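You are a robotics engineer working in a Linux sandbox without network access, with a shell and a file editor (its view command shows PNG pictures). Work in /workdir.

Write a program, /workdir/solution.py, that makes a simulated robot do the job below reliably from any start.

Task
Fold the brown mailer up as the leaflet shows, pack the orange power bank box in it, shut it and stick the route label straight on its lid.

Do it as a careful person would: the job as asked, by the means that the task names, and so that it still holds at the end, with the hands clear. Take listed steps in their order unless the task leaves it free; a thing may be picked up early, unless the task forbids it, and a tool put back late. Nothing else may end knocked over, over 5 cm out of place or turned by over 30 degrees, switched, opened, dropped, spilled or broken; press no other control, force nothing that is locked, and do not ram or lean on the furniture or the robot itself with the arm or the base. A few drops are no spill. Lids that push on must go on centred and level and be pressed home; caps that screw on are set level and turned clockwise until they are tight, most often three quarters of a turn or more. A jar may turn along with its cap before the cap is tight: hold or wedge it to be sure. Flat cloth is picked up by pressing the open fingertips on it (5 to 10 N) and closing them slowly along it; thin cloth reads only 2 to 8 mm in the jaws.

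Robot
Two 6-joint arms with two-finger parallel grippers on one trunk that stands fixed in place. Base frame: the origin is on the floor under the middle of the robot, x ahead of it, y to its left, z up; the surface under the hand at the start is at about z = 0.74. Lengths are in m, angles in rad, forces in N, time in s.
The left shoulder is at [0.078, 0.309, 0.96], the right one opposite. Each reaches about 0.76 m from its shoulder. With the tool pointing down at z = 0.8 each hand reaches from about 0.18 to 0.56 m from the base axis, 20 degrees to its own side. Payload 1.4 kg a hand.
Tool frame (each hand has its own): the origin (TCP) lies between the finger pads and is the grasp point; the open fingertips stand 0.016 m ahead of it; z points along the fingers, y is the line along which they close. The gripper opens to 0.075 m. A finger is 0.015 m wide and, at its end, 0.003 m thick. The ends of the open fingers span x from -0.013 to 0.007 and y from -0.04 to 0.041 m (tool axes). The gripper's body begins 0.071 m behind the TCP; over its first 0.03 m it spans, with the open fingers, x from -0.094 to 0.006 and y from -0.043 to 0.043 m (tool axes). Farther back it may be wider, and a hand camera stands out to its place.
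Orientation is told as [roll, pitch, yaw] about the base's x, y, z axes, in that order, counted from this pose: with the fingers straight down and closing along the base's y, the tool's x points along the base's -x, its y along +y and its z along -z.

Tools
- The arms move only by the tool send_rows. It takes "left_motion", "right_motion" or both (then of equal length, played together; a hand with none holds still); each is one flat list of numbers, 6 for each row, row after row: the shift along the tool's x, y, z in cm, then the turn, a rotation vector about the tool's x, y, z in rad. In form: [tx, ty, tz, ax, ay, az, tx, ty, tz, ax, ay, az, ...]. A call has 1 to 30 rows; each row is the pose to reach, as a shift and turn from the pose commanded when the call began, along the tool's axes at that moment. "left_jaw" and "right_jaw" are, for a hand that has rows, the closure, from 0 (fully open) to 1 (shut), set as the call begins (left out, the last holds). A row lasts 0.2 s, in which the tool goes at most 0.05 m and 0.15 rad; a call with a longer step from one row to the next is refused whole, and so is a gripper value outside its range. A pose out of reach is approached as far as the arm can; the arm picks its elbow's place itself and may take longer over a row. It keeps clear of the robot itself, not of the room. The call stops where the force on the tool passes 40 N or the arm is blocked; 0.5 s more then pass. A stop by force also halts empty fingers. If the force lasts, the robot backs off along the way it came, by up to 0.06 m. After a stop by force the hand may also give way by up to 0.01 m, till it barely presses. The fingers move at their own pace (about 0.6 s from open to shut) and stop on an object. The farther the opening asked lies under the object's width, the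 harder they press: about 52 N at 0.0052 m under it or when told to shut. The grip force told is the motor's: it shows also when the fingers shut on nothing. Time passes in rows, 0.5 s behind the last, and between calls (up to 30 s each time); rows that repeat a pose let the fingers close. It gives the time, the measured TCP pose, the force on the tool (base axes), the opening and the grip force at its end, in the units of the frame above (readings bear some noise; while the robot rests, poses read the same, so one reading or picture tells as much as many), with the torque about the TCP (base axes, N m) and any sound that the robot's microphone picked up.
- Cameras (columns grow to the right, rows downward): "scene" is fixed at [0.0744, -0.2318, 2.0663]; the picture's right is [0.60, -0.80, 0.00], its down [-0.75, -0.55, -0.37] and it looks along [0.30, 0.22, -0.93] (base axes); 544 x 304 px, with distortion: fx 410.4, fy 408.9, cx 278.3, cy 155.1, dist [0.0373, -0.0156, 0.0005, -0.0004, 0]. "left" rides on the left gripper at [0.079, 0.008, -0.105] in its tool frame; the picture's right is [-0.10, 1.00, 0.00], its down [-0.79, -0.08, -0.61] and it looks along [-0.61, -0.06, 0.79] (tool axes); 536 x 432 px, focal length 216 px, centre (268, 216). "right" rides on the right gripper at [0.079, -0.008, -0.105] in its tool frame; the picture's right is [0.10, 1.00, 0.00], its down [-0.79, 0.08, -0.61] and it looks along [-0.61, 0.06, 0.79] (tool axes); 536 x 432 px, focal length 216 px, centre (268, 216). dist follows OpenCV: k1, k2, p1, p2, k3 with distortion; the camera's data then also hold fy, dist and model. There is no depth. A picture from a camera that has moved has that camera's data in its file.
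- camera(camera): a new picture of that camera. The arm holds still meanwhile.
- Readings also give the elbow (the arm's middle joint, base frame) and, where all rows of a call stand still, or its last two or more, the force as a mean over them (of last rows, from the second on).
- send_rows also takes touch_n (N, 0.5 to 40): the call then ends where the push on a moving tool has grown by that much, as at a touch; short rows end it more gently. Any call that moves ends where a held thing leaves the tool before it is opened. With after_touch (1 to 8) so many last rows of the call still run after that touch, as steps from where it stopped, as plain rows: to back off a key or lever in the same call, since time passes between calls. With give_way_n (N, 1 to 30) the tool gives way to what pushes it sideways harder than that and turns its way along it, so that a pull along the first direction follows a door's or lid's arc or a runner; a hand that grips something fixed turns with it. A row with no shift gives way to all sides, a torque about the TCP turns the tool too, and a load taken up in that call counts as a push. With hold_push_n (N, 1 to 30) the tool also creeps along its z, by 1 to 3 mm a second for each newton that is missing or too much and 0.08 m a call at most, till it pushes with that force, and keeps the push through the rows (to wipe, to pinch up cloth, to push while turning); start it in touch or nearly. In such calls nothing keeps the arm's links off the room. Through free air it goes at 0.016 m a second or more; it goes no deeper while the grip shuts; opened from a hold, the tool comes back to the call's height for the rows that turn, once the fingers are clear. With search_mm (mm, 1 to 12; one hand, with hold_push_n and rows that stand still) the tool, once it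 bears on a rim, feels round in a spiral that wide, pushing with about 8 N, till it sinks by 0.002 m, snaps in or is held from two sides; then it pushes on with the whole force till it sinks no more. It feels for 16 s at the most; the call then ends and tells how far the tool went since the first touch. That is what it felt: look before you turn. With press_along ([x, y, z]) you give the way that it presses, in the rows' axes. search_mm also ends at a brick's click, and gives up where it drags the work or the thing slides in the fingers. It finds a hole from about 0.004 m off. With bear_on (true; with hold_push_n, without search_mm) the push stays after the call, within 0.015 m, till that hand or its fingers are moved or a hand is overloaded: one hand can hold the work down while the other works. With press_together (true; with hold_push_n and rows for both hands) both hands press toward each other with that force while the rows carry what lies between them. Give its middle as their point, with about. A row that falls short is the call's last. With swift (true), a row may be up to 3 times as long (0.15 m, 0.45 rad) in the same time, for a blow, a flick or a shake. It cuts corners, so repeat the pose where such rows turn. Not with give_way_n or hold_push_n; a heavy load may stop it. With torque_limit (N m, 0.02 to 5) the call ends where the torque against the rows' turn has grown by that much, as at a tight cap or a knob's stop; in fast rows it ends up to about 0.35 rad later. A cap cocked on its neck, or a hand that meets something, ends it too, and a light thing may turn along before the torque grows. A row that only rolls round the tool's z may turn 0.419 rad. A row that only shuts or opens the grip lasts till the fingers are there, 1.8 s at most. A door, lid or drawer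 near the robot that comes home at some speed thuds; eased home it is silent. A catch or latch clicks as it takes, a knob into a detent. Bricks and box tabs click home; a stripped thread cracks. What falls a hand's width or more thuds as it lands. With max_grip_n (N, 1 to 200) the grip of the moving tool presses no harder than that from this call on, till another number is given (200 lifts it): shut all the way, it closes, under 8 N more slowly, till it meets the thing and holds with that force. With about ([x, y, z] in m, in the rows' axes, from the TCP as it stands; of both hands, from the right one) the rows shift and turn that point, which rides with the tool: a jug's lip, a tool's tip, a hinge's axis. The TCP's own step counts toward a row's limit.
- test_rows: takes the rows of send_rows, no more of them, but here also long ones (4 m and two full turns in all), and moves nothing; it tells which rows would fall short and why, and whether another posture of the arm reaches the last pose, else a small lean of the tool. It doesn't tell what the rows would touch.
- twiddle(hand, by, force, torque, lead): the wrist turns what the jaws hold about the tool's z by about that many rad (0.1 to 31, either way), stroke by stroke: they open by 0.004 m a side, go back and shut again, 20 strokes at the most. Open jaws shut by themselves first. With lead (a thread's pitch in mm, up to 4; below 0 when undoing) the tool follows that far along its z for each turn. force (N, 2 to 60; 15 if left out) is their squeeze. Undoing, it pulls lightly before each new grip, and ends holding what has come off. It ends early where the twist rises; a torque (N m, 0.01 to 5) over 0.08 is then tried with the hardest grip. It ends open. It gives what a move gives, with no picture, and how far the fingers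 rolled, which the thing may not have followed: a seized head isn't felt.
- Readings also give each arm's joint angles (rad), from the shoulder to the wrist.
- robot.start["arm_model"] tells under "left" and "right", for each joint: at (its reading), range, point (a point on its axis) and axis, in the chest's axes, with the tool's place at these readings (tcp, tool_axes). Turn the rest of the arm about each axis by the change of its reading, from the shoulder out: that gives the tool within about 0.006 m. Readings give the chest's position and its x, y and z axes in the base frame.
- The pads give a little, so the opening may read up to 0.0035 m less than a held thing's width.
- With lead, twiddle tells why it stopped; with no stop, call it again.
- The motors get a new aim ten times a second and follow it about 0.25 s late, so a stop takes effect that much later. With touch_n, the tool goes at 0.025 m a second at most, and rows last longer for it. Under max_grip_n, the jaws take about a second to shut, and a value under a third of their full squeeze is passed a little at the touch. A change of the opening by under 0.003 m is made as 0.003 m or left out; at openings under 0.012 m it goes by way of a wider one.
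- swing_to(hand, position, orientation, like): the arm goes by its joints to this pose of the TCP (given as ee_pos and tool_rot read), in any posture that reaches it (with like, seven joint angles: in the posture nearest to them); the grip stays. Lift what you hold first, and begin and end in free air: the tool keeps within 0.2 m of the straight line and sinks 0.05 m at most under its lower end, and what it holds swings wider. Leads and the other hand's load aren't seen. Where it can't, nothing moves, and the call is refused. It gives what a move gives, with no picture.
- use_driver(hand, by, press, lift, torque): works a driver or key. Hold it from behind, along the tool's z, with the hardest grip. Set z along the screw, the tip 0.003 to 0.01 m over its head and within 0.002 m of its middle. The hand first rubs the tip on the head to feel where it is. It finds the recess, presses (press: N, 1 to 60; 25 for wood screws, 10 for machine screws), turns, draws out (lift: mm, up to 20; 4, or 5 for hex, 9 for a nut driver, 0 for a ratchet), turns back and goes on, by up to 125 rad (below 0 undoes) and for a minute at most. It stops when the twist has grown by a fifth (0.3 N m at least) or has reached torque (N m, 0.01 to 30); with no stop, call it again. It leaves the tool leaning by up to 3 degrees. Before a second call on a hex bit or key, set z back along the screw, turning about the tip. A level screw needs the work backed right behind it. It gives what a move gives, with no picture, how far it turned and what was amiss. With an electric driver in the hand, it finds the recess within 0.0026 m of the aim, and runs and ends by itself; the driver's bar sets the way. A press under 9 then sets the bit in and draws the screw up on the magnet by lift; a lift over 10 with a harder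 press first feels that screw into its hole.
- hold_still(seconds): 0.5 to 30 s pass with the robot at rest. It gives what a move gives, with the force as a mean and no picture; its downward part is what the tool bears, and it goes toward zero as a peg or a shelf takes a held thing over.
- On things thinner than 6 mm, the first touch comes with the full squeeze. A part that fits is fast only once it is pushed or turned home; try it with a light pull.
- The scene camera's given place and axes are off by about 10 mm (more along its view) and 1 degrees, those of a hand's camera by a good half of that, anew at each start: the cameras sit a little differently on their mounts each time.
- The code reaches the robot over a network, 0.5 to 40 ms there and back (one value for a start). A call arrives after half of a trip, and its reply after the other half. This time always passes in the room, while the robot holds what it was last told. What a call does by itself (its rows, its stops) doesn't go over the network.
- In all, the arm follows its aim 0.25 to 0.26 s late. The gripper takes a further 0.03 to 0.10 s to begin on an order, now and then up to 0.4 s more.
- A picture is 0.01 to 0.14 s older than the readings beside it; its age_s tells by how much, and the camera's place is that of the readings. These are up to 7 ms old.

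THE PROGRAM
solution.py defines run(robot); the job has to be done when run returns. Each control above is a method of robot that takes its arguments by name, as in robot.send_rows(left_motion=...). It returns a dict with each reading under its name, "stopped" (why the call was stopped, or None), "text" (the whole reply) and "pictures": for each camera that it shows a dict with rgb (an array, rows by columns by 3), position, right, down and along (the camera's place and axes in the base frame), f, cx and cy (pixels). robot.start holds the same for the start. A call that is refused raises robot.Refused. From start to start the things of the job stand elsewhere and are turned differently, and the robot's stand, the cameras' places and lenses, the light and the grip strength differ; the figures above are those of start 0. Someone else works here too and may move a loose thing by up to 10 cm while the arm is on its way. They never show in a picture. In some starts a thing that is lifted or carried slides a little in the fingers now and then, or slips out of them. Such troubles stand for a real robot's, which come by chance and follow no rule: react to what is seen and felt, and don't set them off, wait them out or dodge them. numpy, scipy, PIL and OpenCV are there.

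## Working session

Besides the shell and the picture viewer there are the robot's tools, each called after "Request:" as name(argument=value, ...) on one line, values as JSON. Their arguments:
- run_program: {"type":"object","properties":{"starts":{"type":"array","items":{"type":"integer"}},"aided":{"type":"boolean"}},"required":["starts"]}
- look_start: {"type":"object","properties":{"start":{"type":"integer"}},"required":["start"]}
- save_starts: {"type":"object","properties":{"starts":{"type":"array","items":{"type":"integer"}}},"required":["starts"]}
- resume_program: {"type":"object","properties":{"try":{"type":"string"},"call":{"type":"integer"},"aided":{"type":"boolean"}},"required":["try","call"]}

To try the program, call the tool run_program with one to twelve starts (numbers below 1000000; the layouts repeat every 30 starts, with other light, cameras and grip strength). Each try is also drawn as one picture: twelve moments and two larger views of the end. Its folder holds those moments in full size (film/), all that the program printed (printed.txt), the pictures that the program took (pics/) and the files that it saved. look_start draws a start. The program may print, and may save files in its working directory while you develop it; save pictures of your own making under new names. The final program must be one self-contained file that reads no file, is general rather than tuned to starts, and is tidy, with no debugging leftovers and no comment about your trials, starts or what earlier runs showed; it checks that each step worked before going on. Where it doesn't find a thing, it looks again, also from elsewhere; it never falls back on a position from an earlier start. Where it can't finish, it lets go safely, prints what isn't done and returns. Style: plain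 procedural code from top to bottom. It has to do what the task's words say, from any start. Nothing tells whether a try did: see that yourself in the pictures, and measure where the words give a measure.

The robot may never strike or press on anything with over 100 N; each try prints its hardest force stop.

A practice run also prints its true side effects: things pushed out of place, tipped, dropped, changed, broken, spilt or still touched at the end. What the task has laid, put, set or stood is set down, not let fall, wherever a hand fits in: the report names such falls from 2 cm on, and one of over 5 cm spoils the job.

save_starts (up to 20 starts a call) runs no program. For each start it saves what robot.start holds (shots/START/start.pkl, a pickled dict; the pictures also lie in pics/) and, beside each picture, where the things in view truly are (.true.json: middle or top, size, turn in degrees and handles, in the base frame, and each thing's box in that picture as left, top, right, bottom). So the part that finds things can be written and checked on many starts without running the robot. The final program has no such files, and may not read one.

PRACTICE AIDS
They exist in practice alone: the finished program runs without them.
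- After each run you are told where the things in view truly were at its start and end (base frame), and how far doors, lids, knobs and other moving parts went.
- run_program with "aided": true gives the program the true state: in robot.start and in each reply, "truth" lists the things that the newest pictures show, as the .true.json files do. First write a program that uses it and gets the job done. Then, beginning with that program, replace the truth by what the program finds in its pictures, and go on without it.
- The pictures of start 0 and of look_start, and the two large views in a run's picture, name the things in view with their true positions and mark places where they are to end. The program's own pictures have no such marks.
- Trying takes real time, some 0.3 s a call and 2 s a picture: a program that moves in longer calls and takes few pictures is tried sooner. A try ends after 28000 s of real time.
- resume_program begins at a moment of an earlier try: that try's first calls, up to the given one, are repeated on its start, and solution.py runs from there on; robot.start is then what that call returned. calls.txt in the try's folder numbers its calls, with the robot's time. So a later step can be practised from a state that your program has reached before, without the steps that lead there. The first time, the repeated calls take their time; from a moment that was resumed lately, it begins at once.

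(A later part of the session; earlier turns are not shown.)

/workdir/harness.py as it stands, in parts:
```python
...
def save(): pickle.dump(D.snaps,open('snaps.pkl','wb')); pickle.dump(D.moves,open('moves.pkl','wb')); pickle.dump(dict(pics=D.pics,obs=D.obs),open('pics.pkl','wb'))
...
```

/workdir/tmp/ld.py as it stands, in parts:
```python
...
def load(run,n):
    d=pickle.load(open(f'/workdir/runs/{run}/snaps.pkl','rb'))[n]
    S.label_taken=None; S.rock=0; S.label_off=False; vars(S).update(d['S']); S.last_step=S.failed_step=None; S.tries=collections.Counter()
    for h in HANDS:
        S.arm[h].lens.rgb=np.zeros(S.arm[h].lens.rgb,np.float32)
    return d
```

```bash
cd /workdir && cat src/f_calibrate.py src/e_room.py
```

```text
# ---------------------------------------------------------------- calibrating the arms on the flat blank

FINGERTIPS = np.array([[5.5, -39.4, 16], [5.5, 39.4, 16]])     # the corners that the hand's camera sees
ZERO_SPREAD = np.array([8, 12, 12, 60, 30, 50]) * 1e-3
RIGID = np.full(6 + len(FLAT), 1e-5)


def wake_up(robot):
    S.robot, S.arm, S.things, S.fixed, S.clicks, S.failures = robot, {}, {}, {}, 0, 0
    S.tries, S.rock = collections.Counter(), 0
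    S.scene = lens_pose(robot.start['pictures']['scene'])
    S.mailer = mailer(pose([0, 0, -1e4]), FLAT)
    for hand in HANDS:
        S.arm[hand] = SimpleNamespace(foot=FOOT[hand], zero=np.zeros(6), sag=SAG, friction=FRICTION, load=NO_LOAD,
                                      busy=False, lost=False, mishaps=np.zeros((0, 6)))
    take_readings(robot.start)
    for hand in HANDS:
        arm, picture = S.arm[hand], robot.start['pictures'][hand]
        arm.mount = arm.given_mount = inverse(told_pose(hand, arm.read)) @ lens_pose(picture)
        arm.lens = view_of(picture, hand, arm.mount)
        restart_from_readings(hand)
        arm.lost = True


def view_from(hand, T):
    """The geometry of the view that a hand's camera has at a tool pose."""
    return SimpleNamespace(**{**vars(S.arm[hand].lens), 'T': T @ S.arm[hand].mount})


def viewing_postures(hand, count):
    """Postures, as unlike as may be, from which the hand's camera sees much of the blank."""
    random = np.random.default_rng(1)
    n = 3000
    tilt, bearing, roll = 45 * np.sqrt(random.random(n)), random.uniform(0, 360, n), random.uniform(0, 360, n)
    R = turn(Z, bearing) @ turn(Y, tilt) @ turn(Z, roll) @ DOWN
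    middle = apply(S.mailer.box, [0, 50, 0])
    T = pose(middle + random.uniform([-220, -250, 95], [120, 250, 190], (n, 3)), R)
    q = posture(hand, T)
    camera = T @ S.arm[hand].mount
    usable = (joint_margin(q) > 0.15) & (q[:, 2] > 0.75)
    usable &= (unit(middle - camera[:, :3, 3]) * (camera[:, :3, :3] @ unit([0, -0.3, 1]))).sum(1) > cos(27)
    q = q[usable]
    q = q[clearance(hand, q, OPEN, obstacles()) > 35]
    if len(q) < count:
        raise Failed(f'the {hand} hand cannot look at the blank')
    scaled, chosen = q * [1.5, 0.7, 0.7, 1, 1.5, 1], [q[:, 5].argmin()]
    while len(chosen) < count:
        chosen.append(np.linalg.norm(scaled[:, None] - scaled[chosen], axis=2).min(1).argmax())
    return sorted(q[chosen], key=lambda p: p[5])


def find_fingertips(hand, views):
    """The pixels of the open fingertips: the ends of what never shows card in the hand's pictures."""
    warmth = np.max([blurred(view.rgb[..., 0] - view.rgb[..., 2], 0.7) for view in views], 0)
    tips = []
    for guess in project(view_from(hand, np.eye(4)), FINGERTIPS)[0]:
        grid = guess + np.stack(np.meshgrid(np.arange(-40, 40, 0.25), np.arange(-35, 45, 0.25)), -1)
        patch = sample(warmth, grid)
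        _, parts = cv2.connectedComponents((patch < 0.55 * np.percentile(patch, 70) + 5).astype(np.uint8))
        finger = parts == np.bincount(parts[-1], weights=parts[-1] > 0).argmax()
        rows, columns = np.nonzero(finger)
        end = rows < rows.min() + 8
        if rows.min() == 0 or not 8 < end.sum() / 4 < 80:
            return None
        tips.append([grid[0, 0, 0] + columns[end].mean() / 4, grid[rows.min(), 0, 1]])
    return np.array(tips)


def solve_calibration(sightings, tips, blank):
    """Find the arms' errors, the cameras' mounts and the blank's pose that explain all the sightings; give the misfit.

    With the tool down in front of its shoulder, an arm reads its position nearly right, whatever its errors.
    """
    trusted = {hand: pose(np.array([[300, 300, 800], [450, 300, 800], [350, 300, 950]]) * [1, -SIDE[hand], 1], DOWN)
               for hand in HANDS}

    def unpack(x):
        for hand, part in zip(HANDS, x[3:].reshape(2, -1)):
            arm = S.arm[hand]
            arm.zero, arm.sag = part[:6] * ZERO_SPREAD, SAG * (1 + 0.2 * part[6:12])
            arm.mount = nudged(arm.given_mount, part[12:18] * spreads(7, 1))
            arm.foot = nudged(FOOT[hand], part[18:] * spreads([20, 10, 10], [0.2, 0.4, 0]) - [0, 0, 0, 0, 0.015, 0])
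        return on_table(*(blank[:2, 3] + 25 * x[:2]), yaw_of(blank) + 1.5 * x[2])

    def misses(x):
        box, parts = unpack(x), [x]
        for hand in HANDS:
            q = motor_angles(hand, trusted[hand])
            parts.append((forward(hand, q + misreading(hand, q)) - trusted[hand])[:, :3, 3].ravel() / 3)
            own = [s for s in sightings if s.view.camera == hand]
            if own:
                read = np.array([s.read for s in own])
                tools = forward(hand, read + misreading(hand, read) - BACKLASH * np.array([s.heading for s in own]))
                cameras = blank @ inverse(box) @ tools @ S.arm[hand].mount
                parts += [s.whiten @ difference(camera, s.view.T) for s, camera in zip(own, cameras)]
            if tips.get(hand) is not None:
                parts.append((project(view_from(hand, np.eye(4)), FINGERTIPS)[0] - tips[hand]).ravel() * 1.5)
        return np.concatenate(parts)

    result = least_squares(misses, np.zeros(51), loss='soft_l1', f_scale=2, max_nfev=20)
    S.mailer = mailer(unpack(result.x), FLAT)
    for hand in HANDS:
        S.arm[hand].q = S.arm[hand].aim + misreading(hand, S.arm[hand].aim)
    return np.sqrt(np.mean(np.minimum(result.fun ** 2, 16)))


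def locate_camera(view, found, blank, spread, reaches):
    """Correct a view's pose so that the blank, which it shows at `found`, lies at `blank`."""
    view.T = view.guess = blank @ inverse(found) @ view.T
    return fit_mailer([view], mailer(blank, FLAT), RIGID, [spread], reaches)


def sight_blank(hand, blank):
    """Where the hand's camera is, told by the blank's outline; None if that is not plain to see."""
    wait(0.5)
    arm, view = S.arm[hand], look(hand)
    found, _ = search_mailer(view, S.mailer, [(64, 8, 8, 4)])
    fit = locate_camera(view, found, blank, spreads(25, 7), (20, 14, 10, 6, 4, 3, 3))
    excess = np.sign(arm.lead) * (arm.aim + arm.lead - arm.read - trailing(hand, arm.aim, arm.lead))
    if fit.count < 70 or fit.share < 0.85 or np.abs(excess).max() > 0.04:
        return None
    covariance = fit.covariance[-6:, -6:] + np.diag(spreads(0.7, 0.15) ** 2)
    return SimpleNamespace(view=view, read=arm.read, heading=np.sign(arm.lead), excess=excess,
                           whiten=np.linalg.inv(np.linalg.cholesky(covariance)))


def calibrate():
    """Show the blank to each hand's camera from many sides, then place the scene camera by it too."""
    survey()
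    blank, sightings, tips = S.mailer.box, [], {}
    for hand in HANDS:
        for q in viewing_postures(hand, 10):
            travel(hand, q, OPEN)
            sighting = sight_blank(hand, blank)
            if sighting:
                sightings.append(sighting)
                if len(sightings) % 3 == 1:
                    solve_calibration(sightings, tips, blank)
        own = [s for s in sightings if s.view.camera == hand]
        if len(own) < 5:
            raise Failed(f'the {hand} camera did not see the blank well')
        tips[hand] = find_fingertips(hand, [s.view for s in own])
        S.arm[hand].friction = S.arm[hand].friction + 0.75 * np.median([s.excess for s in own], 0)
        park(hand)
    view = look('scene')
    found = find_blank(view)
    if found is None or np.abs(difference(found, blank) / spreads(7, 2)).max() > 1:
        raise Failed('the blank was moved')
    if solve_calibration(sightings, tips, blank) > 1.6:
        raise Failed('the sightings of the blank do not agree')
    locate_camera(view, found, S.mailer.box, spreads(10, 1), (6, 4, 3, 3, 3))
    S.scene = view.T
    survey()


# ---------------------------------------------------------------- seeing the other things
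# Label frame: origin in its middle, y from the end that stands out of the feeder to the other.
# Leaflet frame: origin in the middle of its foot, y toward its back.

BANK = np.array([55, 25, 15.0])
LABEL = np.array([30, 37, 0.0])
FEEDER = np.array([60, 59, 37.5])
FEEDER_AT = pose([0, 46, -37.5])
LEAFLET = np.array([210, 164, 8.0])
LEAFLET_AT = pose([0, 0, 0], turn(X, 56)) @ pose([0, 164, -8])
GRID = np.stack(np.meshgrid(np.arange(100, 1000, 4.0), np.arange(-700, 900, 4.0), [TABLE], indexing='ij'), -1)[:, :, 0]


def largest_part(mask):
    _, parts, stats, _ = cv2.connectedComponentsWithStats(mask.astype(np.uint8))
    return (parts == 1 + stats[1:, cv2.CC_STAT_AREA].argmax()) if len(stats) > 1 else mask


def find_table(view):
    """Where on the grid the table is."""
    bare = is_table(sample(view.rgb, project(view, GRID)[0])).astype(np.uint8)
    bare = cv2.morphologyEx(bare, cv2.MORPH_OPEN, np.ones((3, 3)))
    bare = largest_part(cv2.dilate(bare, np.ones((1, 61)))) & (bare > 0)
    if bare.sum() < 10000:
        return None
    low, high = np.percentile(GRID[bare], [0.3, 99.7], axis=0)
    return ((GRID >= low) & (GRID <= high)).all(-1)


def within_table(points):
    """How far points lie inside the table's edges."""
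    low, high = S.edges
    return np.minimum(points[..., :2] - low, high - points[..., :2]).min(-1)


def find_leaflet(view):
    def outline(frame):
        points, outward = block_outline(view, frame @ LEAFLET_AT @ pose(8 * Z), LEAFLET * [1, 1, 0], 100)
        low = points[:, 2] < TABLE + 90
        return points[low], outward[low]

    frame, score = search_outline(view, on_table(720, 80, -90), outline, whiteness(view.rgb) * ~is_card(view.rgb),
                                  is_table(view.rgb), [(300, 15, 24, 4), (16, 4, 4, 1)])
    return frame if score > 0.3 else None


def find_bank(view, near=None):
    """The pose of the power bank box where it lies flat: on the table, or about where it is expected.

    Under glare it is as pale as the card, so away from the mailer and the leaflet any warm colour counts.
    """
    taken = cv2.dilate(silhouette(view, S.mailer), np.ones((5, 5)))
    for T, half in [S.things[name] for name in ('leaflet', 'feeder') if name in S.things]:
        cv2.fillConvexPoly(taken, project(view, block_outline(view, T, half + 8)[0])[0].astype(np.int32), 1)
    red, blue = view.rgb[..., 0], view.rgb[..., 2]
    warm = np.clip((red - 1.25 * blue - 20) / 25, 0, 1) * (taken == 0)
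    orange = cv2.morphologyEx(np.maximum(orangeness(view.rgb), warm), cv2.MORPH_CLOSE, np.ones((3, 3)))
    if near is None:
        spot = cv2.boxFilter(sample(orange, project(view, GRID + 25 * Z)[0]) * shrunk(S.table, 5), -1, (21, 21))
        near, stages = pose(GRID.reshape(-1, 3)[spot.argmax()] + 15 * Z), [(42, 7, 90, 10)]
    else:
        stages = [(24, 4, 18, 6)]
    frame, score = search_outline(view, near, lambda T: block_outline(view, T, BANK), orange, 1 - orange,
                                  stages + [(6, 2, 8, 2), (2, 0.5, 2, 0.5)])
    return frame if score > 0.4 else None


def find_label(view, near, stages):
    """The label's pose, about where it is expected."""
    light = view.rgb.min(-1) * ~is_card(view.rgb)
    spots = project(view, apply(near, np.random.default_rng(0).uniform(-LABEL, LABEL, (200, 3))))[0]
    white = np.clip((light / max(np.percentile(sample(light, spots), 90), 120) - 0.5) / 0.35, 0, 1)
    frame, score = search_outline(view, near, lambda T: block_outline(view, T, LABEL), white, 1 - white, stages)
    return frame if score > 0.3 else None


def find_feeder(view):
    """The pose of the label on its feeder."""
    white = whiteness(view.rgb) * ~is_card(view.rgb)
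    dark = (view.rgb.max(-1) < 150) & ~is_table(view.rgb) & ~is_card(view.rgb)
    top = project(view, GRID + 75 * Z)[0]
    spot = np.minimum(cv2.boxFilter(sample(white, top), -1, (15, 15)), 1.5 * cv2.boxFilter(
        sample(dark.astype(np.float32), top), -1, (41, 41))) * cv2.erode(S.table.astype(np.uint8), np.ones((9, 9)))
    around = cv2.boxFilter(sample(is_table(view.rgb).astype(np.float32), top), -1, (71, 71))
    near = pose(GRID.reshape(-1, 3)[(spot * around ** 2).argmax()] + 75 * Z, turn(Z, -90))
    near, score = search_outline(view, near, lambda T: block_outline(view, T @ FEEDER_AT, FEEDER), dark,
                                 is_table(view.rgb), [(24, 6, 180, 6), (6, 2, 4, 2)])
    return find_label(view, near, [(21, 3, 9, 3), (3, 1, 3, 1)]) if score > 0.25 else None


def find_blank(view):
    box, score = search_mailer(view, mailer(on_table(420, 80, 0), FLAT), [(270, 15, 180, 6), (12, 4, 4, 1)])
    return box if score > 0.3 else None
```

```bash
cd /workdir && cat src/k_bank.py src/n_run.py
```

```text
# ---------------------------------------------------------------- the power bank box

def bank_way(T, side, lean, up=0):
    return placed(T, [way((up - 4) * Z, pointing(sin(lean) * X - cos(lean) * Z, side * X))])[0]


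def take_bank(hand, k):
    """Grip the power bank box by its long sides, after a last look at it; give the pose that it had."""
    T = S.things['bank'][0]
    reach(hand, [bank_way(T, **k, up=65)], OPEN)
    del S.things['bank']
    seen = find_bank(look(hand), T)
    if seen is None or np.linalg.norm(difference(seen, T)[:3]) > 18:
        raise Failed('the power bank box is not where it was')
    move({hand: [bank_way(seen, **k, up=40), bank_way(seen, **k)]}, 60)
    grasp(hand, 15, 44, 54)
    S.arm[hand].load = np.c_[apply(inverse(pose_of(bank_way(seen, **k))) @ seen, np.outer([-35, 0, 35], X)), [27] * 3]
    S.bank_taken = (k, seen)
    return seen


def set_bank_down(hand, k, T):
    if not 44 < S.arm[hand].gap < 54:
        raise Failed('the power bank box has slipped out')
    move({hand: [bank_way(T, **k, up=6)]}, 60)
    move({hand: [bank_way(T, **k, up=-3)]}, 25)
    check_arrival(hand, 17)
    set_jaws(hand, 62, 200)
    S.arm[hand].busy, S.arm[hand].load = False, NO_LOAD
    move({hand: [bank_way(T, **k, up=85)]}, 80)
    return find_bank(look(hand), T)


def put_bank_back(hand):
    k, T = S.bank_taken
    reach(hand, [bank_way(T, **k, up=45)], None)
    set_bank_down(hand, k, T)


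def bank_is_clear():
    """Whether the power bank box lies well to the left of where the mailer will be folded, and in easy reach."""
    T = S.things['bank'][0]
    return apply(T, BANK * [(1, 1, 0), (1, -1, 0), (-1, 1, 0), (-1, -1, 0)])[:, 1].min() > 450 and 410 < T[0, 3] < 540


def room_at_bank(hand, T, side, lean):
    return ease(hand, [bank_way(T, side, lean, up) for up in (3, 65)], OPEN, at='bank')


def park_bank():
    here = S.things['bank'][0]
    others = [block for name, block in S.things.items() if name != 'bank'] + blocks_of(S.mailer)

    def place(x, y, turned):
        return pose(x * X + y * Y + (TABLE + 15) * Z, pointing(Z, here[:3, 0], turned))

    def plan(m, hand):
        def rooms(side, lean, **where):
            there = place(**where)
            ends = apply(there, np.outer([-30, 0, 30], X))
            return [room_at_bank(hand, T, side, lean) for T in (here, there)] + [
                within_table(ends).min(1) - 25, gap_to_blocks((ends, np.full(3, 40)), others), ends[..., 1].min(1) - 495]
        return search(rooms, 16, side=[1, -1], lean=(-45, 0, 45),
                      x=(435, 470, 515), y=(500, 550, 640), turned=(-120, 0, 120))

    hand, best = best_hand(plan, S.mailer)
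    k = agreed(best)
    there = place(k.pop('x'), k.pop('y'), k.pop('turned'))
    here = take_bank(hand, k)
    move({hand: [bank_way(T, **k, up=22) for T in (here, there)]}, 120)
    seen = set_bank_down(hand, k, there)
    S.things['bank'] = (find(find_bank, 'the power bank box') if seen is None else seen, BANK)


def in_mailer(m, turned):
    return m.box @ pose(18 * Z, pointing(Z, X, turned))


def plan_packing(m, hand):
    here, walls = S.things['bank'][0], blocks_of(m, 'lid', 'wing', 'tuck', 'outer', 'top', 'inner')
    return search(lambda turned, **k: [
        room_at_bank(hand, here, **k),
        ease(hand, [bank_way(in_mailer(m, turned), **k, up=up) for up in (0, 40, 80)], 55, walls)],
        side=[1, -1], turned=[0, 180], lean=(-35, 0, 35))


def pack_bank():
    hand, plan = best_hand(plan_packing, S.mailer)
    k = agreed(plan)
    turned = k.pop('turned')
    park(OTHER[hand])
    here = take_bank(hand, k)
    move({hand: [bank_way(here, **k, up=45)]}, 80)
    ways = approach(hand, lambda m: [bank_way(in_mailer(m, turned), **k, up=78)], None)
    move({hand: ways})
    there = in_mailer(S.mailer, turned)
    seen = set_bank_down(hand, k, there)
    if seen is None:
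        raise Failed('the power bank box is not to be seen in the mailer')
    S.packed = True
    observe()


# ---------------------------------------------------------------- the job

def measure_up():
    for _ in range(3):
        try:
            return calibrate()
        except Failed as reason:
            print('Measuring up went wrong:', reason)
    raise Failed('the arms could not be calibrated')


def until(done, work, most, what):
    """Work on one stage of the job, a step at a time, till it is seen to be done."""
    S.last_step = S.failed_step = None
    for _ in range(most):
        if done():
            return
        work()
    if not done():
        raise Failed(what)


def fold_walls():
    until(bank_is_clear, lambda: attempt(park_bank), 5, 'the power bank box is in the way')
    until(lambda: S.mailer.folds['back'] > 86, work_on_walls, 34, 'the front and back walls are not up')


def fold_sides():
    for mark in '-+':
        until(lambda: 'inner' + mark in S.fixed, lambda: work_on_side(mark), 20, 'a side wall is not rolled in')
        if S.arm['right'].busy:
            attempt(let_go, 'right', 30, 55)


def pack_and_shut():
    until(lambda: 'lid' in S.fixed, work_on_lid, 16, 'the mailer is not packed and shut')


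def label_lid():
    until(lambda: S.labelled, lambda: attempt(lay_label if S.label_taken else take_label), 8, 'the label is not on the lid')
    until(lambda: S.label_off, lambda: attempt(rub_label), 2, 'the label is not seen to be stuck on the lid')
    print('The label lies %.0f mm and %.0f degrees off its place.' % S.label_off)
    if S.label_off[0] > 12 or S.label_off[1] > 6:
        raise Failed('the label is not straight in its place')


def do_job():
    fold_walls()
    fold_sides()
    pack_and_shut()
    label_lid()


def run(robot):
    wake_up(robot)
    S.packed = S.label_taken = S.labelled = S.label_off = False
    try:
        measure_up()
        do_job()
        print('Done.')
    except Failed as reason:
        print('Not done:', reason)
    if S.label_taken:
        attempt(put_label_back)
    with_both_hands(back_off)
    with_both_hands(park)
```

```bash
cd /workdir && ls runs/100_start147/ runs/100_start147/pics | head -40; cat tmp/pf.py; sed -n 1,184p src/b_arm.py
```

```text
runs/100_start147/:
calls.txt
core.py
film
film.png
log.txt
moves.pkl
pics
pics.pkl
printed.txt
snaps.pkl
solution.py

runs/100_start147/pics:
000_left.json
000_left.png
000_right.json
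000_right.png
000_scene.json
000_scene.png
006_scene.json
006_scene.png
007_scene.json
007_scene.png
008_scene.json
008_scene.png
009_scene.json
009_scene.png
011_left.json
011_left.png
015_right.json
015_right.png
016_scene.json
016_scene.png
019_scene.json
019_scene.png
022_left.json
022_left.png
023_scene.json
023_scene.png
"""pf.py run call... : full pictures of a run"""
import sys,pickle,cv2,numpy as np
from PIL import Image,ImageDraw
W=[]
for a in sys.argv[1:]:
    if 'start' in a: P=pickle.load(open(f'/workdir/runs/{a}/pics.pkl','rb'))['pics']; continue
    p=min(P,key=lambda p:abs(p['n']-int(a))); im=Image.fromarray(cv2.imdecode(p['picture']['rgb'],1))
    if p['camera']!='scene': im=im.rotate(180)
    ImageDraw.Draw(im).text((3,3),f"{p['n']} {p['camera']}",fill=(255,255,0)); W.append(im)
c=min(3,len(W)); H=max(w.size[1] for w in W); O=Image.new('RGB',(544*c,H*((len(W)+c-1)//c)))
for i,a in enumerate(W): O.paste(a,(i%c*544,i//c*H))
O.save('/workdir/tmp/a.png')
# ---------------------------------------------------------------- the arms

SIDE = {'left': -1, 'right': 1}
FOOT = {hand: pose([60, -300 * SIDE[hand], 960]) for hand in HANDS}
JOINTS = [0, 1, 3, 4, 5, 6]
LOW = np.array([-2.58, -1.53, 0.04, -1.53, 0.04, -2.05])
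HIGH = np.array([3.01, 2.05, 2.85, 1.53, 3.10, 2.05])
LINKS = np.array([(20, 0, 0), (0, 0, 264), (-60, 0, 245), (0, 0, 74), (0, 0, 0), (44, 0, 166.3)])
STIFFNESS = np.array([80, 80, 80, 10, 10, 10]) * 1e3       # of the motors, N mm / rad
SAG = np.array([0, 1.3, 1.3, 10, 8, 10]) * 1e-6            # of the gears behind them, rad / (N mm)
BACKLASH = np.array([2, 1.5, 0.7, 1.3, 2.8, 1.7]) * 1e-3
FRICTION = np.array([6, 11, 12, 18, 16, 13]) * 1e-3        # how far a moving joint trails its aim
LOAD_FRICTION = np.array([0, 2, 1.2, 4.5, 3, 0]) * 1e-6    # and how much more under load, rad / (N mm)
DROOP = np.array([0, 0.5, 0.7, 0, 0, 0]) * 1e-6            # how far it rests below its aim, rad / (N mm)
DOWN = np.diag([-1.0, 1.0, -1.0])
TIP = np.array([0, 0, 16.0])
OPEN = 75.0


def chain(hand, q):
    """The tool's pose, the joints' axes and a point on each, for one posture or many."""
    s, foot = SIDE[hand], S.arm[hand].foot
    q = np.asarray(q, float) - [0, 0, 0, 0, np.pi / 2, 0]
    R, p = foot[:3, :3], np.broadcast_to(foot[:3, 3], q.shape[:-1] + (3,))
    axes, points = [], []
    for j, axis in enumerate((s * Z, Y, Y, Y, s * X, s * Z)):
        R = R @ spin(axis, q[..., j])
        axes.append(R @ axis)
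        points.append(p)
        p = p + R @ LINKS[j]
    return pose(p, R), np.stack(axes, -2), np.stack(points, -2)


def forward(hand, q):
    return chain(hand, q)[0]


def posture(hand, T):
    """Joint angles for tool poses; NaN where the arm is too short."""
    s, T = SIDE[hand], inverse(S.arm[hand].foot) @ T
    wrist = T[..., :3, 3] - T[..., :3, :3] @ LINKS[5]
    yaw = np.arctan2(wrist[..., 1], wrist[..., 0])
    R = spin(Z, -yaw) @ T[..., :3, :3]
    pitch = np.arctan2(R[..., 0, 2], R[..., 2, 2]) % (2 * np.pi)
    out = np.hypot(wrist[..., 0], wrist[..., 1]) - LINKS[0, 0] - LINKS[3, 2] * np.sin(pitch)
    up = wrist[..., 2] - LINKS[3, 2] * np.cos(pitch)
    upper, fore = np.linalg.norm(LINKS[1:3], axis=1)
    with np.errstate(invalid='ignore'):
        bend = np.arccos((out ** 2 + up ** 2 - upper ** 2 - fore ** 2) / (2 * upper * fore))
    shoulder = np.arctan2(out, up) - np.arctan2(fore * np.sin(bend), upper + fore * np.cos(bend))
    elbow = bend + np.arctan2(-LINKS[2, 0], LINKS[2, 2])
    return np.stack([s * yaw, shoulder, elbow, pitch - shoulder - elbow,
                     np.pi / 2 - s * np.arcsin(np.clip(R[..., 1, 2], -1, 1)),
                     s * np.arctan2(R[..., 1, 0], R[..., 1, 1])], -1)


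def told_pose(hand, q):
    """The pose that the robot reports, or must be told, for motor angles."""
    return FOOT[hand] @ inverse(S.arm[hand].foot) @ forward(hand, q)


def motor_angles(hand, told):
    return posture(hand, S.arm[hand].foot @ inverse(FOOT[hand]) @ told)


def joint_margin(q):
    """How far postures keep from the joints' ends, in rad; below 0 if out of reach."""
    return np.nan_to_num(np.minimum(q - LOW, HIGH - q), nan=-1).min(-1)


def load_torques(axes, points, place, force):
    return (axes * np.cross(place[..., None, :] - points, np.asarray(force, float)[..., None, :])).sum(-1)


def weight_torques(hand, q):
    T, axes, points = chain(hand, q)
    total = 0
    for weight, last_joint, place in ((11.8, 1, (points[..., 1, :] + points[..., 2, :]) / 2),
                                      (9.8, 2, (points[..., 2, :] + points[..., 3, :]) / 2),
                                      (4.9, 4, points[..., 4, :]), (7.8, 5, apply(T, [-35, 0, -100]))):
        total = total + load_torques(axes, points, place, -weight * Z) * (np.arange(6) <= last_joint)
    return total


def misreading(hand, q):
    """True joint angles less the motors' readings."""
    return S.arm[hand].zero + S.arm[hand].sag * weight_torques(hand, q)


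def trailing(hand, q, heading):
    """How far joints that turn one way or the other stay behind what they are told."""
    load = weight_torques(hand, q)
    return np.sign(heading) * (S.arm[hand].friction + LOAD_FRICTION * np.abs(load)) - DROOP * load


def tool_pose(hand):
    """Where the tool truly is."""
    arm = S.arm[hand]
    lag = arm.aim + arm.lead - arm.read
    strain = np.sign(lag) * BACKLASH + SAG * STIFFNESS * (lag - np.clip(lag, *trailing(hand, arm.read, [[-1], [1]])))
    return forward(hand, arm.read + misreading(hand, arm.read) - strain)


# ---------------------------------------------------------------- keeping clear

FINGER_BALLS = np.array([(0, 2, 11, 5.5), (-2, 3, -4, 8), (-14, 3, -6, 7), (-3, 5, -24, 11), (-26, 5, -24, 11),
                         (-4, 10, -45, 13), (-30, 10, -45, 13), (-56, 10, -48, 12), (-85, 10, -57, 12)], float)
PALM_BALLS = np.array([(x, y, -80, 19) for x in (-12, -46, -80) for y in (-25, 0, 25)] + [
    (-44, 0, -112, 34), (-44, 0, -145, 34), (-44, 0, -172, 38), (79, 0, -105, 18), (45, 0, -118, 13),
    (15, 0, -115, 13)], float)

NO_LOAD = np.zeros((0, 4))

TRUNK = [(pose([0, 0, 600]), np.array([168, 480, 262])), (pose([-50, 0, 1000]), np.array([110, 130, 400])),
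         (pose([60, 300, 900]), np.array([66, 66, 110])), (pose([60, -300, 900]), np.array([66, 66, 110]))]


def arm_balls(hand, q, gap):
    """Centres and radii of balls that cover fingers, palm, camera and arm. The two fingertips come first."""
    T, axes, points = chain(hand, q)
    fingers = [(x, s * (y + gap / 2), z, r) for x, y, z, r in FINGER_BALLS for s in (1, -1)]
    balls = np.vstack([fingers, PALM_BALLS, S.arm[hand].load])
    elbow, wrist = points[..., 2:3, :], points[..., 3:4, :]
    forearm = elbow + (wrist - elbow) * np.linspace(0, 1, 6)[:, None]
    motor = points[..., 4:5, :] + SIDE[hand] * axes[..., 4:5, :] * np.array([[-70], [39]])
    return np.concatenate([apply(T, balls[:, :3]), motor, forearm], -2), np.r_[balls[:, 3], 43, 29, [54] * 5, 46]


def balls_now(hand):
    return arm_balls(hand, S.arm[hand].q, S.arm[hand].gap)


def gap_to_blocks(balls, blocks):
    """For each posture, the least distance from the balls to any of the blocks."""
    centres, radii = balls
    if not blocks:
        return np.full(centres.shape[:-2], 1e3)
    poses, halves = (np.array(part) for part in zip(*blocks))
    axes = poses[:, :3, :3].transpose(1, 2, 0).reshape(3, -1)
    origins = np.einsum('bi,bij->jb', poses[:, :3, 3], poses[:, :3, :3])
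    beyond = np.abs((centres @ axes).reshape(*centres.shape[:-1], 3, -1) - origins) - halves.T
    distance = np.sqrt((np.maximum(beyond, 0) ** 2).sum(-2)) + np.minimum(beyond.max(-2), 0)
    return (distance.min(-1) - radii).min(-1)


def gap_to_balls(balls, others):
    a, b = balls[0], np.swapaxes(others[0], -1, -2)
    distance = np.sqrt(np.abs((a * a).sum(-1)[..., None] + (b * b).sum(-2)[..., None, :] - 2 * a @ b))
    return (distance - balls[1][:, None] - others[1]).min((-1, -2))


def gap_to_table(balls):
    return (balls[0][..., 2] - balls[1]).min(-1) - TABLE


def gap_to_trunk(balls):
    return gap_to_blocks(balls, TRUNK)


def stance(hand, q, aims, gap):
    """An arm's balls twice: where it is, and where the robot reckons it to be from what it was told."""
    centres, radii = arm_balls(hand, aims, gap)
    return arm_balls(hand, q, gap), (apply(FOOT[hand] @ inverse(S.arm[hand].foot), centres), radii)


def as_one(stances):
    """Many stances of an arm merged into one that covers them all."""
    return [(centres.reshape(-1, 3), np.resize(radii, centres.size // 3)) for centres, radii in stances]


def stance_now(hand):
    arm = S.arm[hand]
    return as_one(stance(hand, arm.q, np.array([arm.read, arm.aim + arm.lead]), arm.gap))


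def gap_between(own, other):
    """How much nearer two arms may come before they touch, or before the robot refuses."""
    return np.minimum(gap_to_balls(own[0], other[0]) - 7, gap_to_balls(own[1], other[1]) - 12)


def gap_to_body(own):
    return np.minimum(gap_to_trunk(own[0]) - 4, gap_to_trunk(own[1]) - 15)
```

```bash
cd /workdir && python - <<'E'
import pickle,glob,numpy as np
for d in sorted(glob.glob('shots/*'),key=lambda s:int(s.split('/')[1])):
    s=pickle.load(open(d+'/start.pkl','rb'))
    p=s['pictures']['scene']
    pos=np.array(p['position'])*1e3
    if pos[2]<1850 or abs(pos[1])>450: print(d,pos.round(),np.round(p['along'],2),round(p['f']),p['rgb'].shape)
import collections
P=np.array([np.array(pickle.load(open(d+'/start.pkl','rb'))['pictures']['scene']['position'])*1e3 for d in glob.glob('shots/*')])
print(len(P),np.percentile(P,[0,5,25,50,75,95,100],axis=0).round())
E
```

```text
shots/1 [ 168.  173. 1827.] [ 0.2  -0.19 -0.96] 298 (304, 544, 3)
shots/2 [  72. -161. 1786.] [ 0.39  0.21 -0.9 ] 410 (304, 544, 3)
shots/3 [ 180.  -68. 1748.] [ 0.3   0.15 -0.94] 370 (304, 544, 3)
shots/7 [ 191. -114. 1755.] [ 0.32  0.14 -0.93] 410 (304, 544, 3)
shots/8 [ 238.  -24. 1829.] [ 0.1   0.11 -0.99] 267 (304, 544, 3)
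shots/10 [ 365.  321. 1793.] [ 0.18 -0.23 -0.96] 232 (304, 544, 3)
shots/11 [ 100.   -3. 1807.] [ 0.39  0.06 -0.92] 410 (304, 544, 3)
shots/12 [ 331.  -24. 1776.] [ 0.1  -0.07 -0.99] 257 (304, 544, 3)
shots/13 [ 350. -138. 1793.] [ 0.22  0.1  -0.97] 358 (304, 544, 3)
shots/15 [ 397. -295. 1811.] [ 0.18  0.3  -0.94] 332 (304, 544, 3)
shots/19 [ 241. -163. 1804.] [ 0.12  0.19 -0.97] 302 (304, 544, 3)
shots/20 [ 132.  391. 1805.] [ 0.32 -0.25 -0.91] 343 (304, 544, 3)
shots/21 [  66. -157. 1757.] [ 0.34  0.23 -0.91] 367 (304, 544, 3)
shots/22 [ 258. -301. 1809.] [ 0.11  0.29 -0.95] 296 (304, 544, 3)
shots/23 [  89.  -40. 1800.] [ 0.34  0.1  -0.94] 364 (304, 544, 3)
shots/24 [ 238. -182. 1843.] [ 0.07  0.15 -0.99] 317 (304, 544, 3)
shots/26 [ 138. -120. 1780.] [ 0.31  0.09 -0.94] 393 (304, 544, 3)
shots/29 [ 133. -230. 1752.] [ 0.27  0.25 -0.93] 410 (304, 544, 3)
shots/100 [  -3. -271. 1696.] [ 0.51  0.36 -0.78] 410 (304, 544, 3)
shots/102 [ 276.  184. 1802.] [ 0.14 -0.17 -0.97] 238 (304, 544, 3)
shots/103 [ 357.  557. 1495.] [ 0.15 -0.67 -0.73] 374 (304, 544, 3)
shots/104 [ 159.  120. 1775.] [ 0.27 -0.02 -0.96] 404 (304, 544, 3)
shots/106 [ 334. -282. 1834.] [ 0.17  0.2  -0.97] 308 (304, 544, 3)
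shots/107 [ 272. -191. 1809.] [ 0.27  0.13 -0.95] 334 (304, 544, 3)
shots/108 [-143.  482. 1478.] [ 0.63 -0.49 -0.6 ] 402 (304, 544, 3)
shots/109 [ 202.  -42. 1829.] [ 0.17  0.14 -0.98] 333 (304, 544, 3)
shots/150 [ 245. -321. 1816.] [ 0.22  0.31 -0.93] 313 (304, 544, 3)
shots/152 [ 122. -214. 1817.] [ 0.32  0.24 -0.92] 410 (304, 544, 3)
shots/153 [ 164.   17. 1781.] [ 0.26  0.03 -0.96] 391 (304, 544, 3)
shots/154 [ 292.   54. 1794.] [ 0.14 -0.05 -0.99] 351 (304, 544, 3)
shots/155 [ 259. -309. 1758.] [ 0.03  0.19 -0.98] 277 (304, 544, 3)
shots/156 [  36. -132. 1767.] [ 0.42  0.04 -0.9 ] 410 (304, 544, 3)
shots/158 [ 247.  143. 1832.] [ 0.1  -0.12 -0.99] 308 (304, 544, 3)
shots/159 [ 126.  -60. 1824.] [ 0.31  0.14 -0.94] 369 (304, 544, 3)
shots/160 [ 122.   35. 1812.] [ 0.38 -0.02 -0.93] 375 (304, 544, 3)
shots/161 [ 316. -226. 1829.] [ 0.21  0.33 -0.92] 298 (304, 544, 3)
shots/162 [ 326.    3. 1773.] [ 0.06 -0.09 -0.99] 238 (304, 544, 3)
shots/163 [ 360.  626. 1596.] [ 0.15 -0.7  -0.7 ] 395 (304, 544, 3)
shots/164 [ 189.  307. 1799.] [ 0.15 -0.27 -0.95] 299 (304, 544, 3)
shots/167 [ 126.  -75. 1804.] [ 0.34  0.1  -0.94] 336 (304, 544, 3)
shots/168 [ 310. -680. 1503.] [ 0.25  0.67 -0.7 ] 348 (304, 544, 3)
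shots/169 [ 245.  -80. 1828.] [ 0.12  0.12 -0.99] 293 (304, 544, 3)
shots/170 [ 194.  -99. 1796.] [ 0.23  0.21 -0.95] 264 (304, 544, 3)
shots/171 [  84.   58. 1789.] [ 0.24 -0.05 -0.97] 342 (304, 544, 3)
shots/172 [ 244. -361. 1790.] [ 0.15  0.39 -0.91] 344 (304, 544, 3)
shots/173 [ 182.   15. 1739.] [ 0.29  0.09 -0.95] 340 (304, 544, 3)
shots/174 [  92. -163. 1793.] [ 0.31  0.18 -0.93] 346 (304, 544, 3)
shots/175 [ 326. -244. 1778.] [ 0.12  0.23 -0.97] 259 (304, 544, 3)
shots/176 [ 208.  115. 1820.] [ 0.23 -0.12 -0.97] 386 (304, 544, 3)
shots/177 [ 167.  252. 1818.] [ 0.27 -0.24 -0.93] 386 (304, 544, 3)
shots/182 [ 150. -213. 1799.] [ 0.21  0.29 -0.94] 410 (304, 544, 3)
shots/184 [ 284.  128. 1838.] [ 0.15 -0.15 -0.98] 249 (304, 544, 3)
shots/185 [ 247. -258. 1769.] [-0.    0.19 -0.98] 256 (304, 544, 3)
shots/186 [  92.  593. 1462.] [ 0.39 -0.59 -0.71] 335 (304, 544, 3)
shots/187 [ 330.  -77. 1786.] [ 0.07  0.07 -1.  ] 308 (304, 544, 3)
shots/188 [ 255. -228. 1783.] [ 0.13  0.31 -0.94] 286 (304, 544, 3)
shots/189 [ 234.  -26. 1826.] [ 0.18  0.11 -0.98] 328 (304, 544, 3)
shots/190 [ 329.  159. 1832.] [ 0.15 -0.08 -0.99] 286 (304, 544, 3)
shots/192 [ 329.   58. 1768.] [ 0.13 -0.09 -0.99] 255 (304, 544, 3)
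shots/193 [ 375.   -0. 1831.] [ 0.03 -0.02 -1.  ] 254 (304, 544, 3)
shots/90012 [ 330.  170. 1809.] [ 0.12 -0.19 -0.97] 265 (304, 544, 3)
shots/90013 [ 359. -212. 1788.] [ 0.02  0.18 -0.98] 296 (304, 544, 3)
shots/90018 [ 341. -371. 1763.] [ 0.14  0.28 -0.95] 271 (304, 544, 3)
shots/90019 [  18.  608. 1638.] [ 0.37 -0.43 -0.83] 272 (304, 544, 3)
shots/90020 [ 185.  163. 1820.] [ 0.23 -0.06 -0.97] 406 (304, 544, 3)
shots/500001 [ 211.  588. 1662.] [ 0.23 -0.5  -0.84] 265 (304, 544, 3)
shots/500002 [ 194. -168. 1738.] [ 0.26  0.13 -0.96] 307 (304, 544, 3)
shots/500003 [ 178.  317. 1804.] [ 0.19 -0.22 -0.96] 337 (304, 544, 3)
shots/500004 [ 126.  829. 1780.] [ 0.22 -0.65 -0.73] 410 (304, 544, 3)
shots/500005 [ 348.  -12. 1825.] [ 0.1   0.05 -0.99] 283 (304, 544, 3)
shots/500006 [ 146. -162. 1780.] [ 0.31  0.15 -0.94] 401 (304, 544, 3)
shots/500009 [ 109. -707. 1362.] [ 0.42  0.7  -0.58] 410 (304, 544, 3)
110 [[-143. -707. 1362.]
 [  13. -362. 1615.]
 [ 122. -179. 1782.]
 [ 198.  -41. 1817.]
 [ 305.  119. 1873.]
 [ 359.  524. 2140.]
 [ 397.  829. 2172.]]
```

```bash
cd /workdir && python - <<'E'
from PIL import Image
fs=['runs/100_start147/pics/000_scene.png','runs/100_start147/pics/006_scene.png','shots/108/pics/000_scene.png','shots/186/pics/000_scene.png','shots/103/pics/000_scene.png','shots/500009/pics/000_scene.png','shots/500004/pics/000_scene.png','shots/168/pics/000_scene.png','shots/90019/pics/000_scene.png']
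O=Image.new('RGB',(544*3,304*3))
for i,f in enumerate(fs): O.paste(Image.open(f).convert('RGB').resize((544,304)),(i%3*544,i//3*304))
O.save('tmp/a.png')
E
cat runs/100_start147/printed.txt | head -30
```

```text
84 Measuring up went wrong: the blank was moved
161 Measuring up went wrong: the blank was moved
243 Measuring up went wrong: the blank was moved
243 Not done: the arms could not be calibrated
```

View /workdir/tmp/a.png

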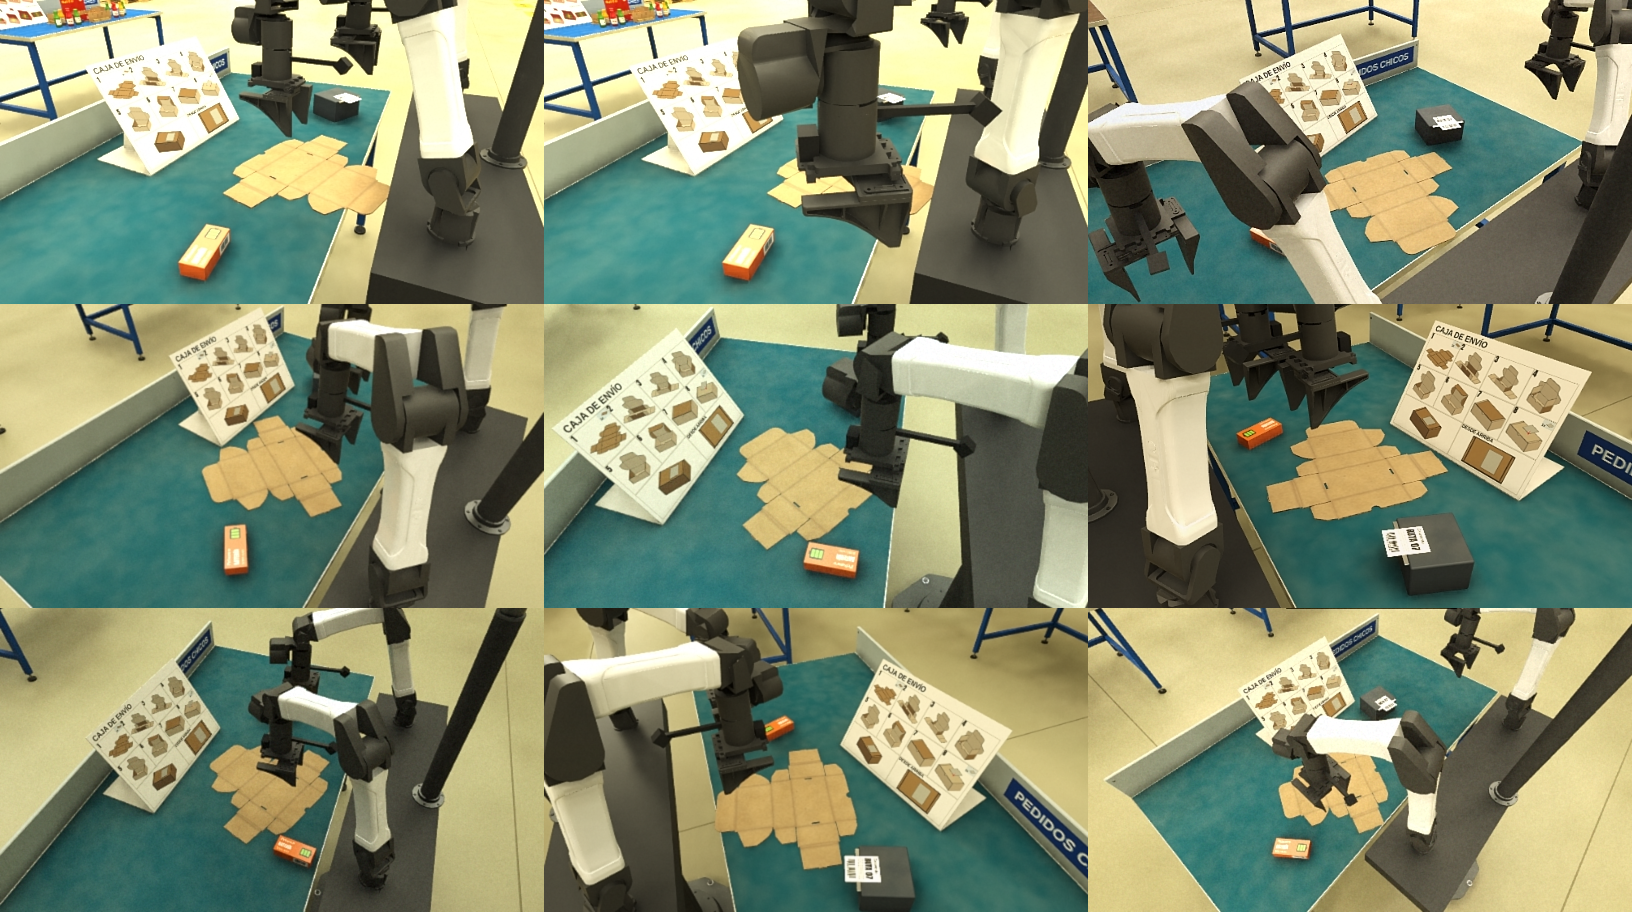

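```bash
cd /workdir && grep -n "parking\|park(" src/*.py | grep -v "^src/c_motion" ; sed -n 1,80p src/d_vision.py; cat tmp/sub.py; cat tmp/dryall.sh
```

```text
src/f_calibrate.py:144:        park(hand)
src/g_observe.py:17:            park(hand)
src/g_observe.py:37:        park(hand, OPEN)
src/g_observe.py:130:        park(other)
src/k_bank.py:91:    park(OTHER[hand])
src/l_lid.py:89:    park(OTHER[hand])
# ---------------------------------------------------------------- pictures

def lens_pose(picture):
    u, _, vt = np.linalg.svd(np.array([picture['right'], picture['down'], picture['along']]).T)
    return pose(np.array(picture['position']) * 1e3, u @ vt)


def view_of(picture, camera, T):
    return SimpleNamespace(camera=camera, T=T, guess=T, rgb=np.asarray(picture['rgb'], np.float32),
                           focal=np.array([picture['f'], picture.get('fy', picture['f'])]),
                           centre=np.array([picture['cx'], picture['cy']]) - 0.5,
                           dist=np.array(picture.get('dist', [0.0] * 5)))


def look(camera):
    """Take a picture; it comes with the best guess of where the camera was."""
    picture = S.robot.camera(camera=camera)['pictures'][camera]
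    if camera == 'scene':
        return view_of(picture, camera, S.scene)
    arm = S.arm[camera]
    read = motor_angles(camera, lens_pose(picture) @ inverse(arm.given_mount))
    if np.abs(read - arm.read).max() < 0.08:
        arm.read = read
    return view_of(picture, camera, tool_pose(camera) @ arm.mount)


def project(view, points):
    """Pixels and depths of points."""
    local = (points - view.T[:3, 3]) @ view.T[:3, :3]
    depth = np.maximum(local[..., 2], np.maximum(np.abs(local[..., :2]).max(-1) / 3, 1e-3))
    x, y = local[..., 0] / depth, local[..., 1] / depth
    if view.dist.any():
        k1, k2, p1, p2, k3 = view.dist
        r = np.minimum(x * x + y * y, 1)
        grow = 1 + r * (k1 + r * (k2 + r * k3))
        x, y = x * grow + 2 * p1 * x * y + p2 * (r + 2 * x * x), y * grow + p1 * (r + 2 * y * y) + 2 * p2 * x * y
    return np.stack([x, y], -1) * view.focal + view.centre, local[..., 2]


def pixel_size(view, frame):
    return np.linalg.norm(view.T[:3, 3] - frame[:3, 3]) / view.focal[0]


def sample(image, pixels):
    """Values at pixels, in between them too; 0 outside the picture."""
    where = [pixels[..., 1], pixels[..., 0]]
    if image.ndim == 2:
        return map_coordinates(image, where, order=1)
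    return np.stack([map_coordinates(image[..., k], where, order=1) for k in range(image.shape[2])], -1)


def blurred(image, pixels):
    return cv2.GaussianBlur(image.astype(np.float32), (0, 0), pixels)


def is_card(rgb):
    r, g, b = np.moveaxis(rgb + 1, -1, 0)
    return (r > 1.08 * g) & (r < 1.68 * g) & (g > 1.33 * b) & (r > 40)


def is_table(rgb):
    r, g, b = np.moveaxis(rgb + 1, -1, 0)
    return (g > 1.35 * r) & (b > 1.2 * r) & (b < 1.45 * g) & (g > 22)


def orangeness(rgb):
    return np.clip((rgb[..., 0] - 1.25 * rgb[..., 1] - 12) / 22, 0, 1)


def whiteness(rgb):
    return np.clip((rgb.min(-1) - 90) / 70, 0, 1)


def search_outline(view, frame, outline, inside, outside, stages):
    """Shift and turn a frame, level, till its outline best parts `inside` from `outside`; and how well, up to 1.

    outline(frame) gives points and their outward directions in the picture.
    Each stage is how far to shift and in what steps, then the same for the turn.
    """
    for reach, step, turns, turn_step in stages:
def sub(p,*pairs):
    p='/workdir/src/'+[f for f in __import__('os').listdir('/workdir/src') if f.startswith(p)][0] if '/' not in p else p
    s=open(p).read()
    for a,b in pairs:
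        assert a in s,(p,a)
        assert s.count(a)==1,(p,a,s.count(a))
        s=s.replace(a,b)
    open(p,'w').write(s)
cd /workdir; python build.py
L=${@:-$(seq 0 29)}
printf '%s\n' $L | xargs -P2 -I{} sh -c 'timeout 300 python dry.py {} 2>&1 | grep -v Done | tail -5 > tmp/dry/{}.txt'
for n in $L; do cat tmp/dry/$n.txt; done | cut -c1-170
```

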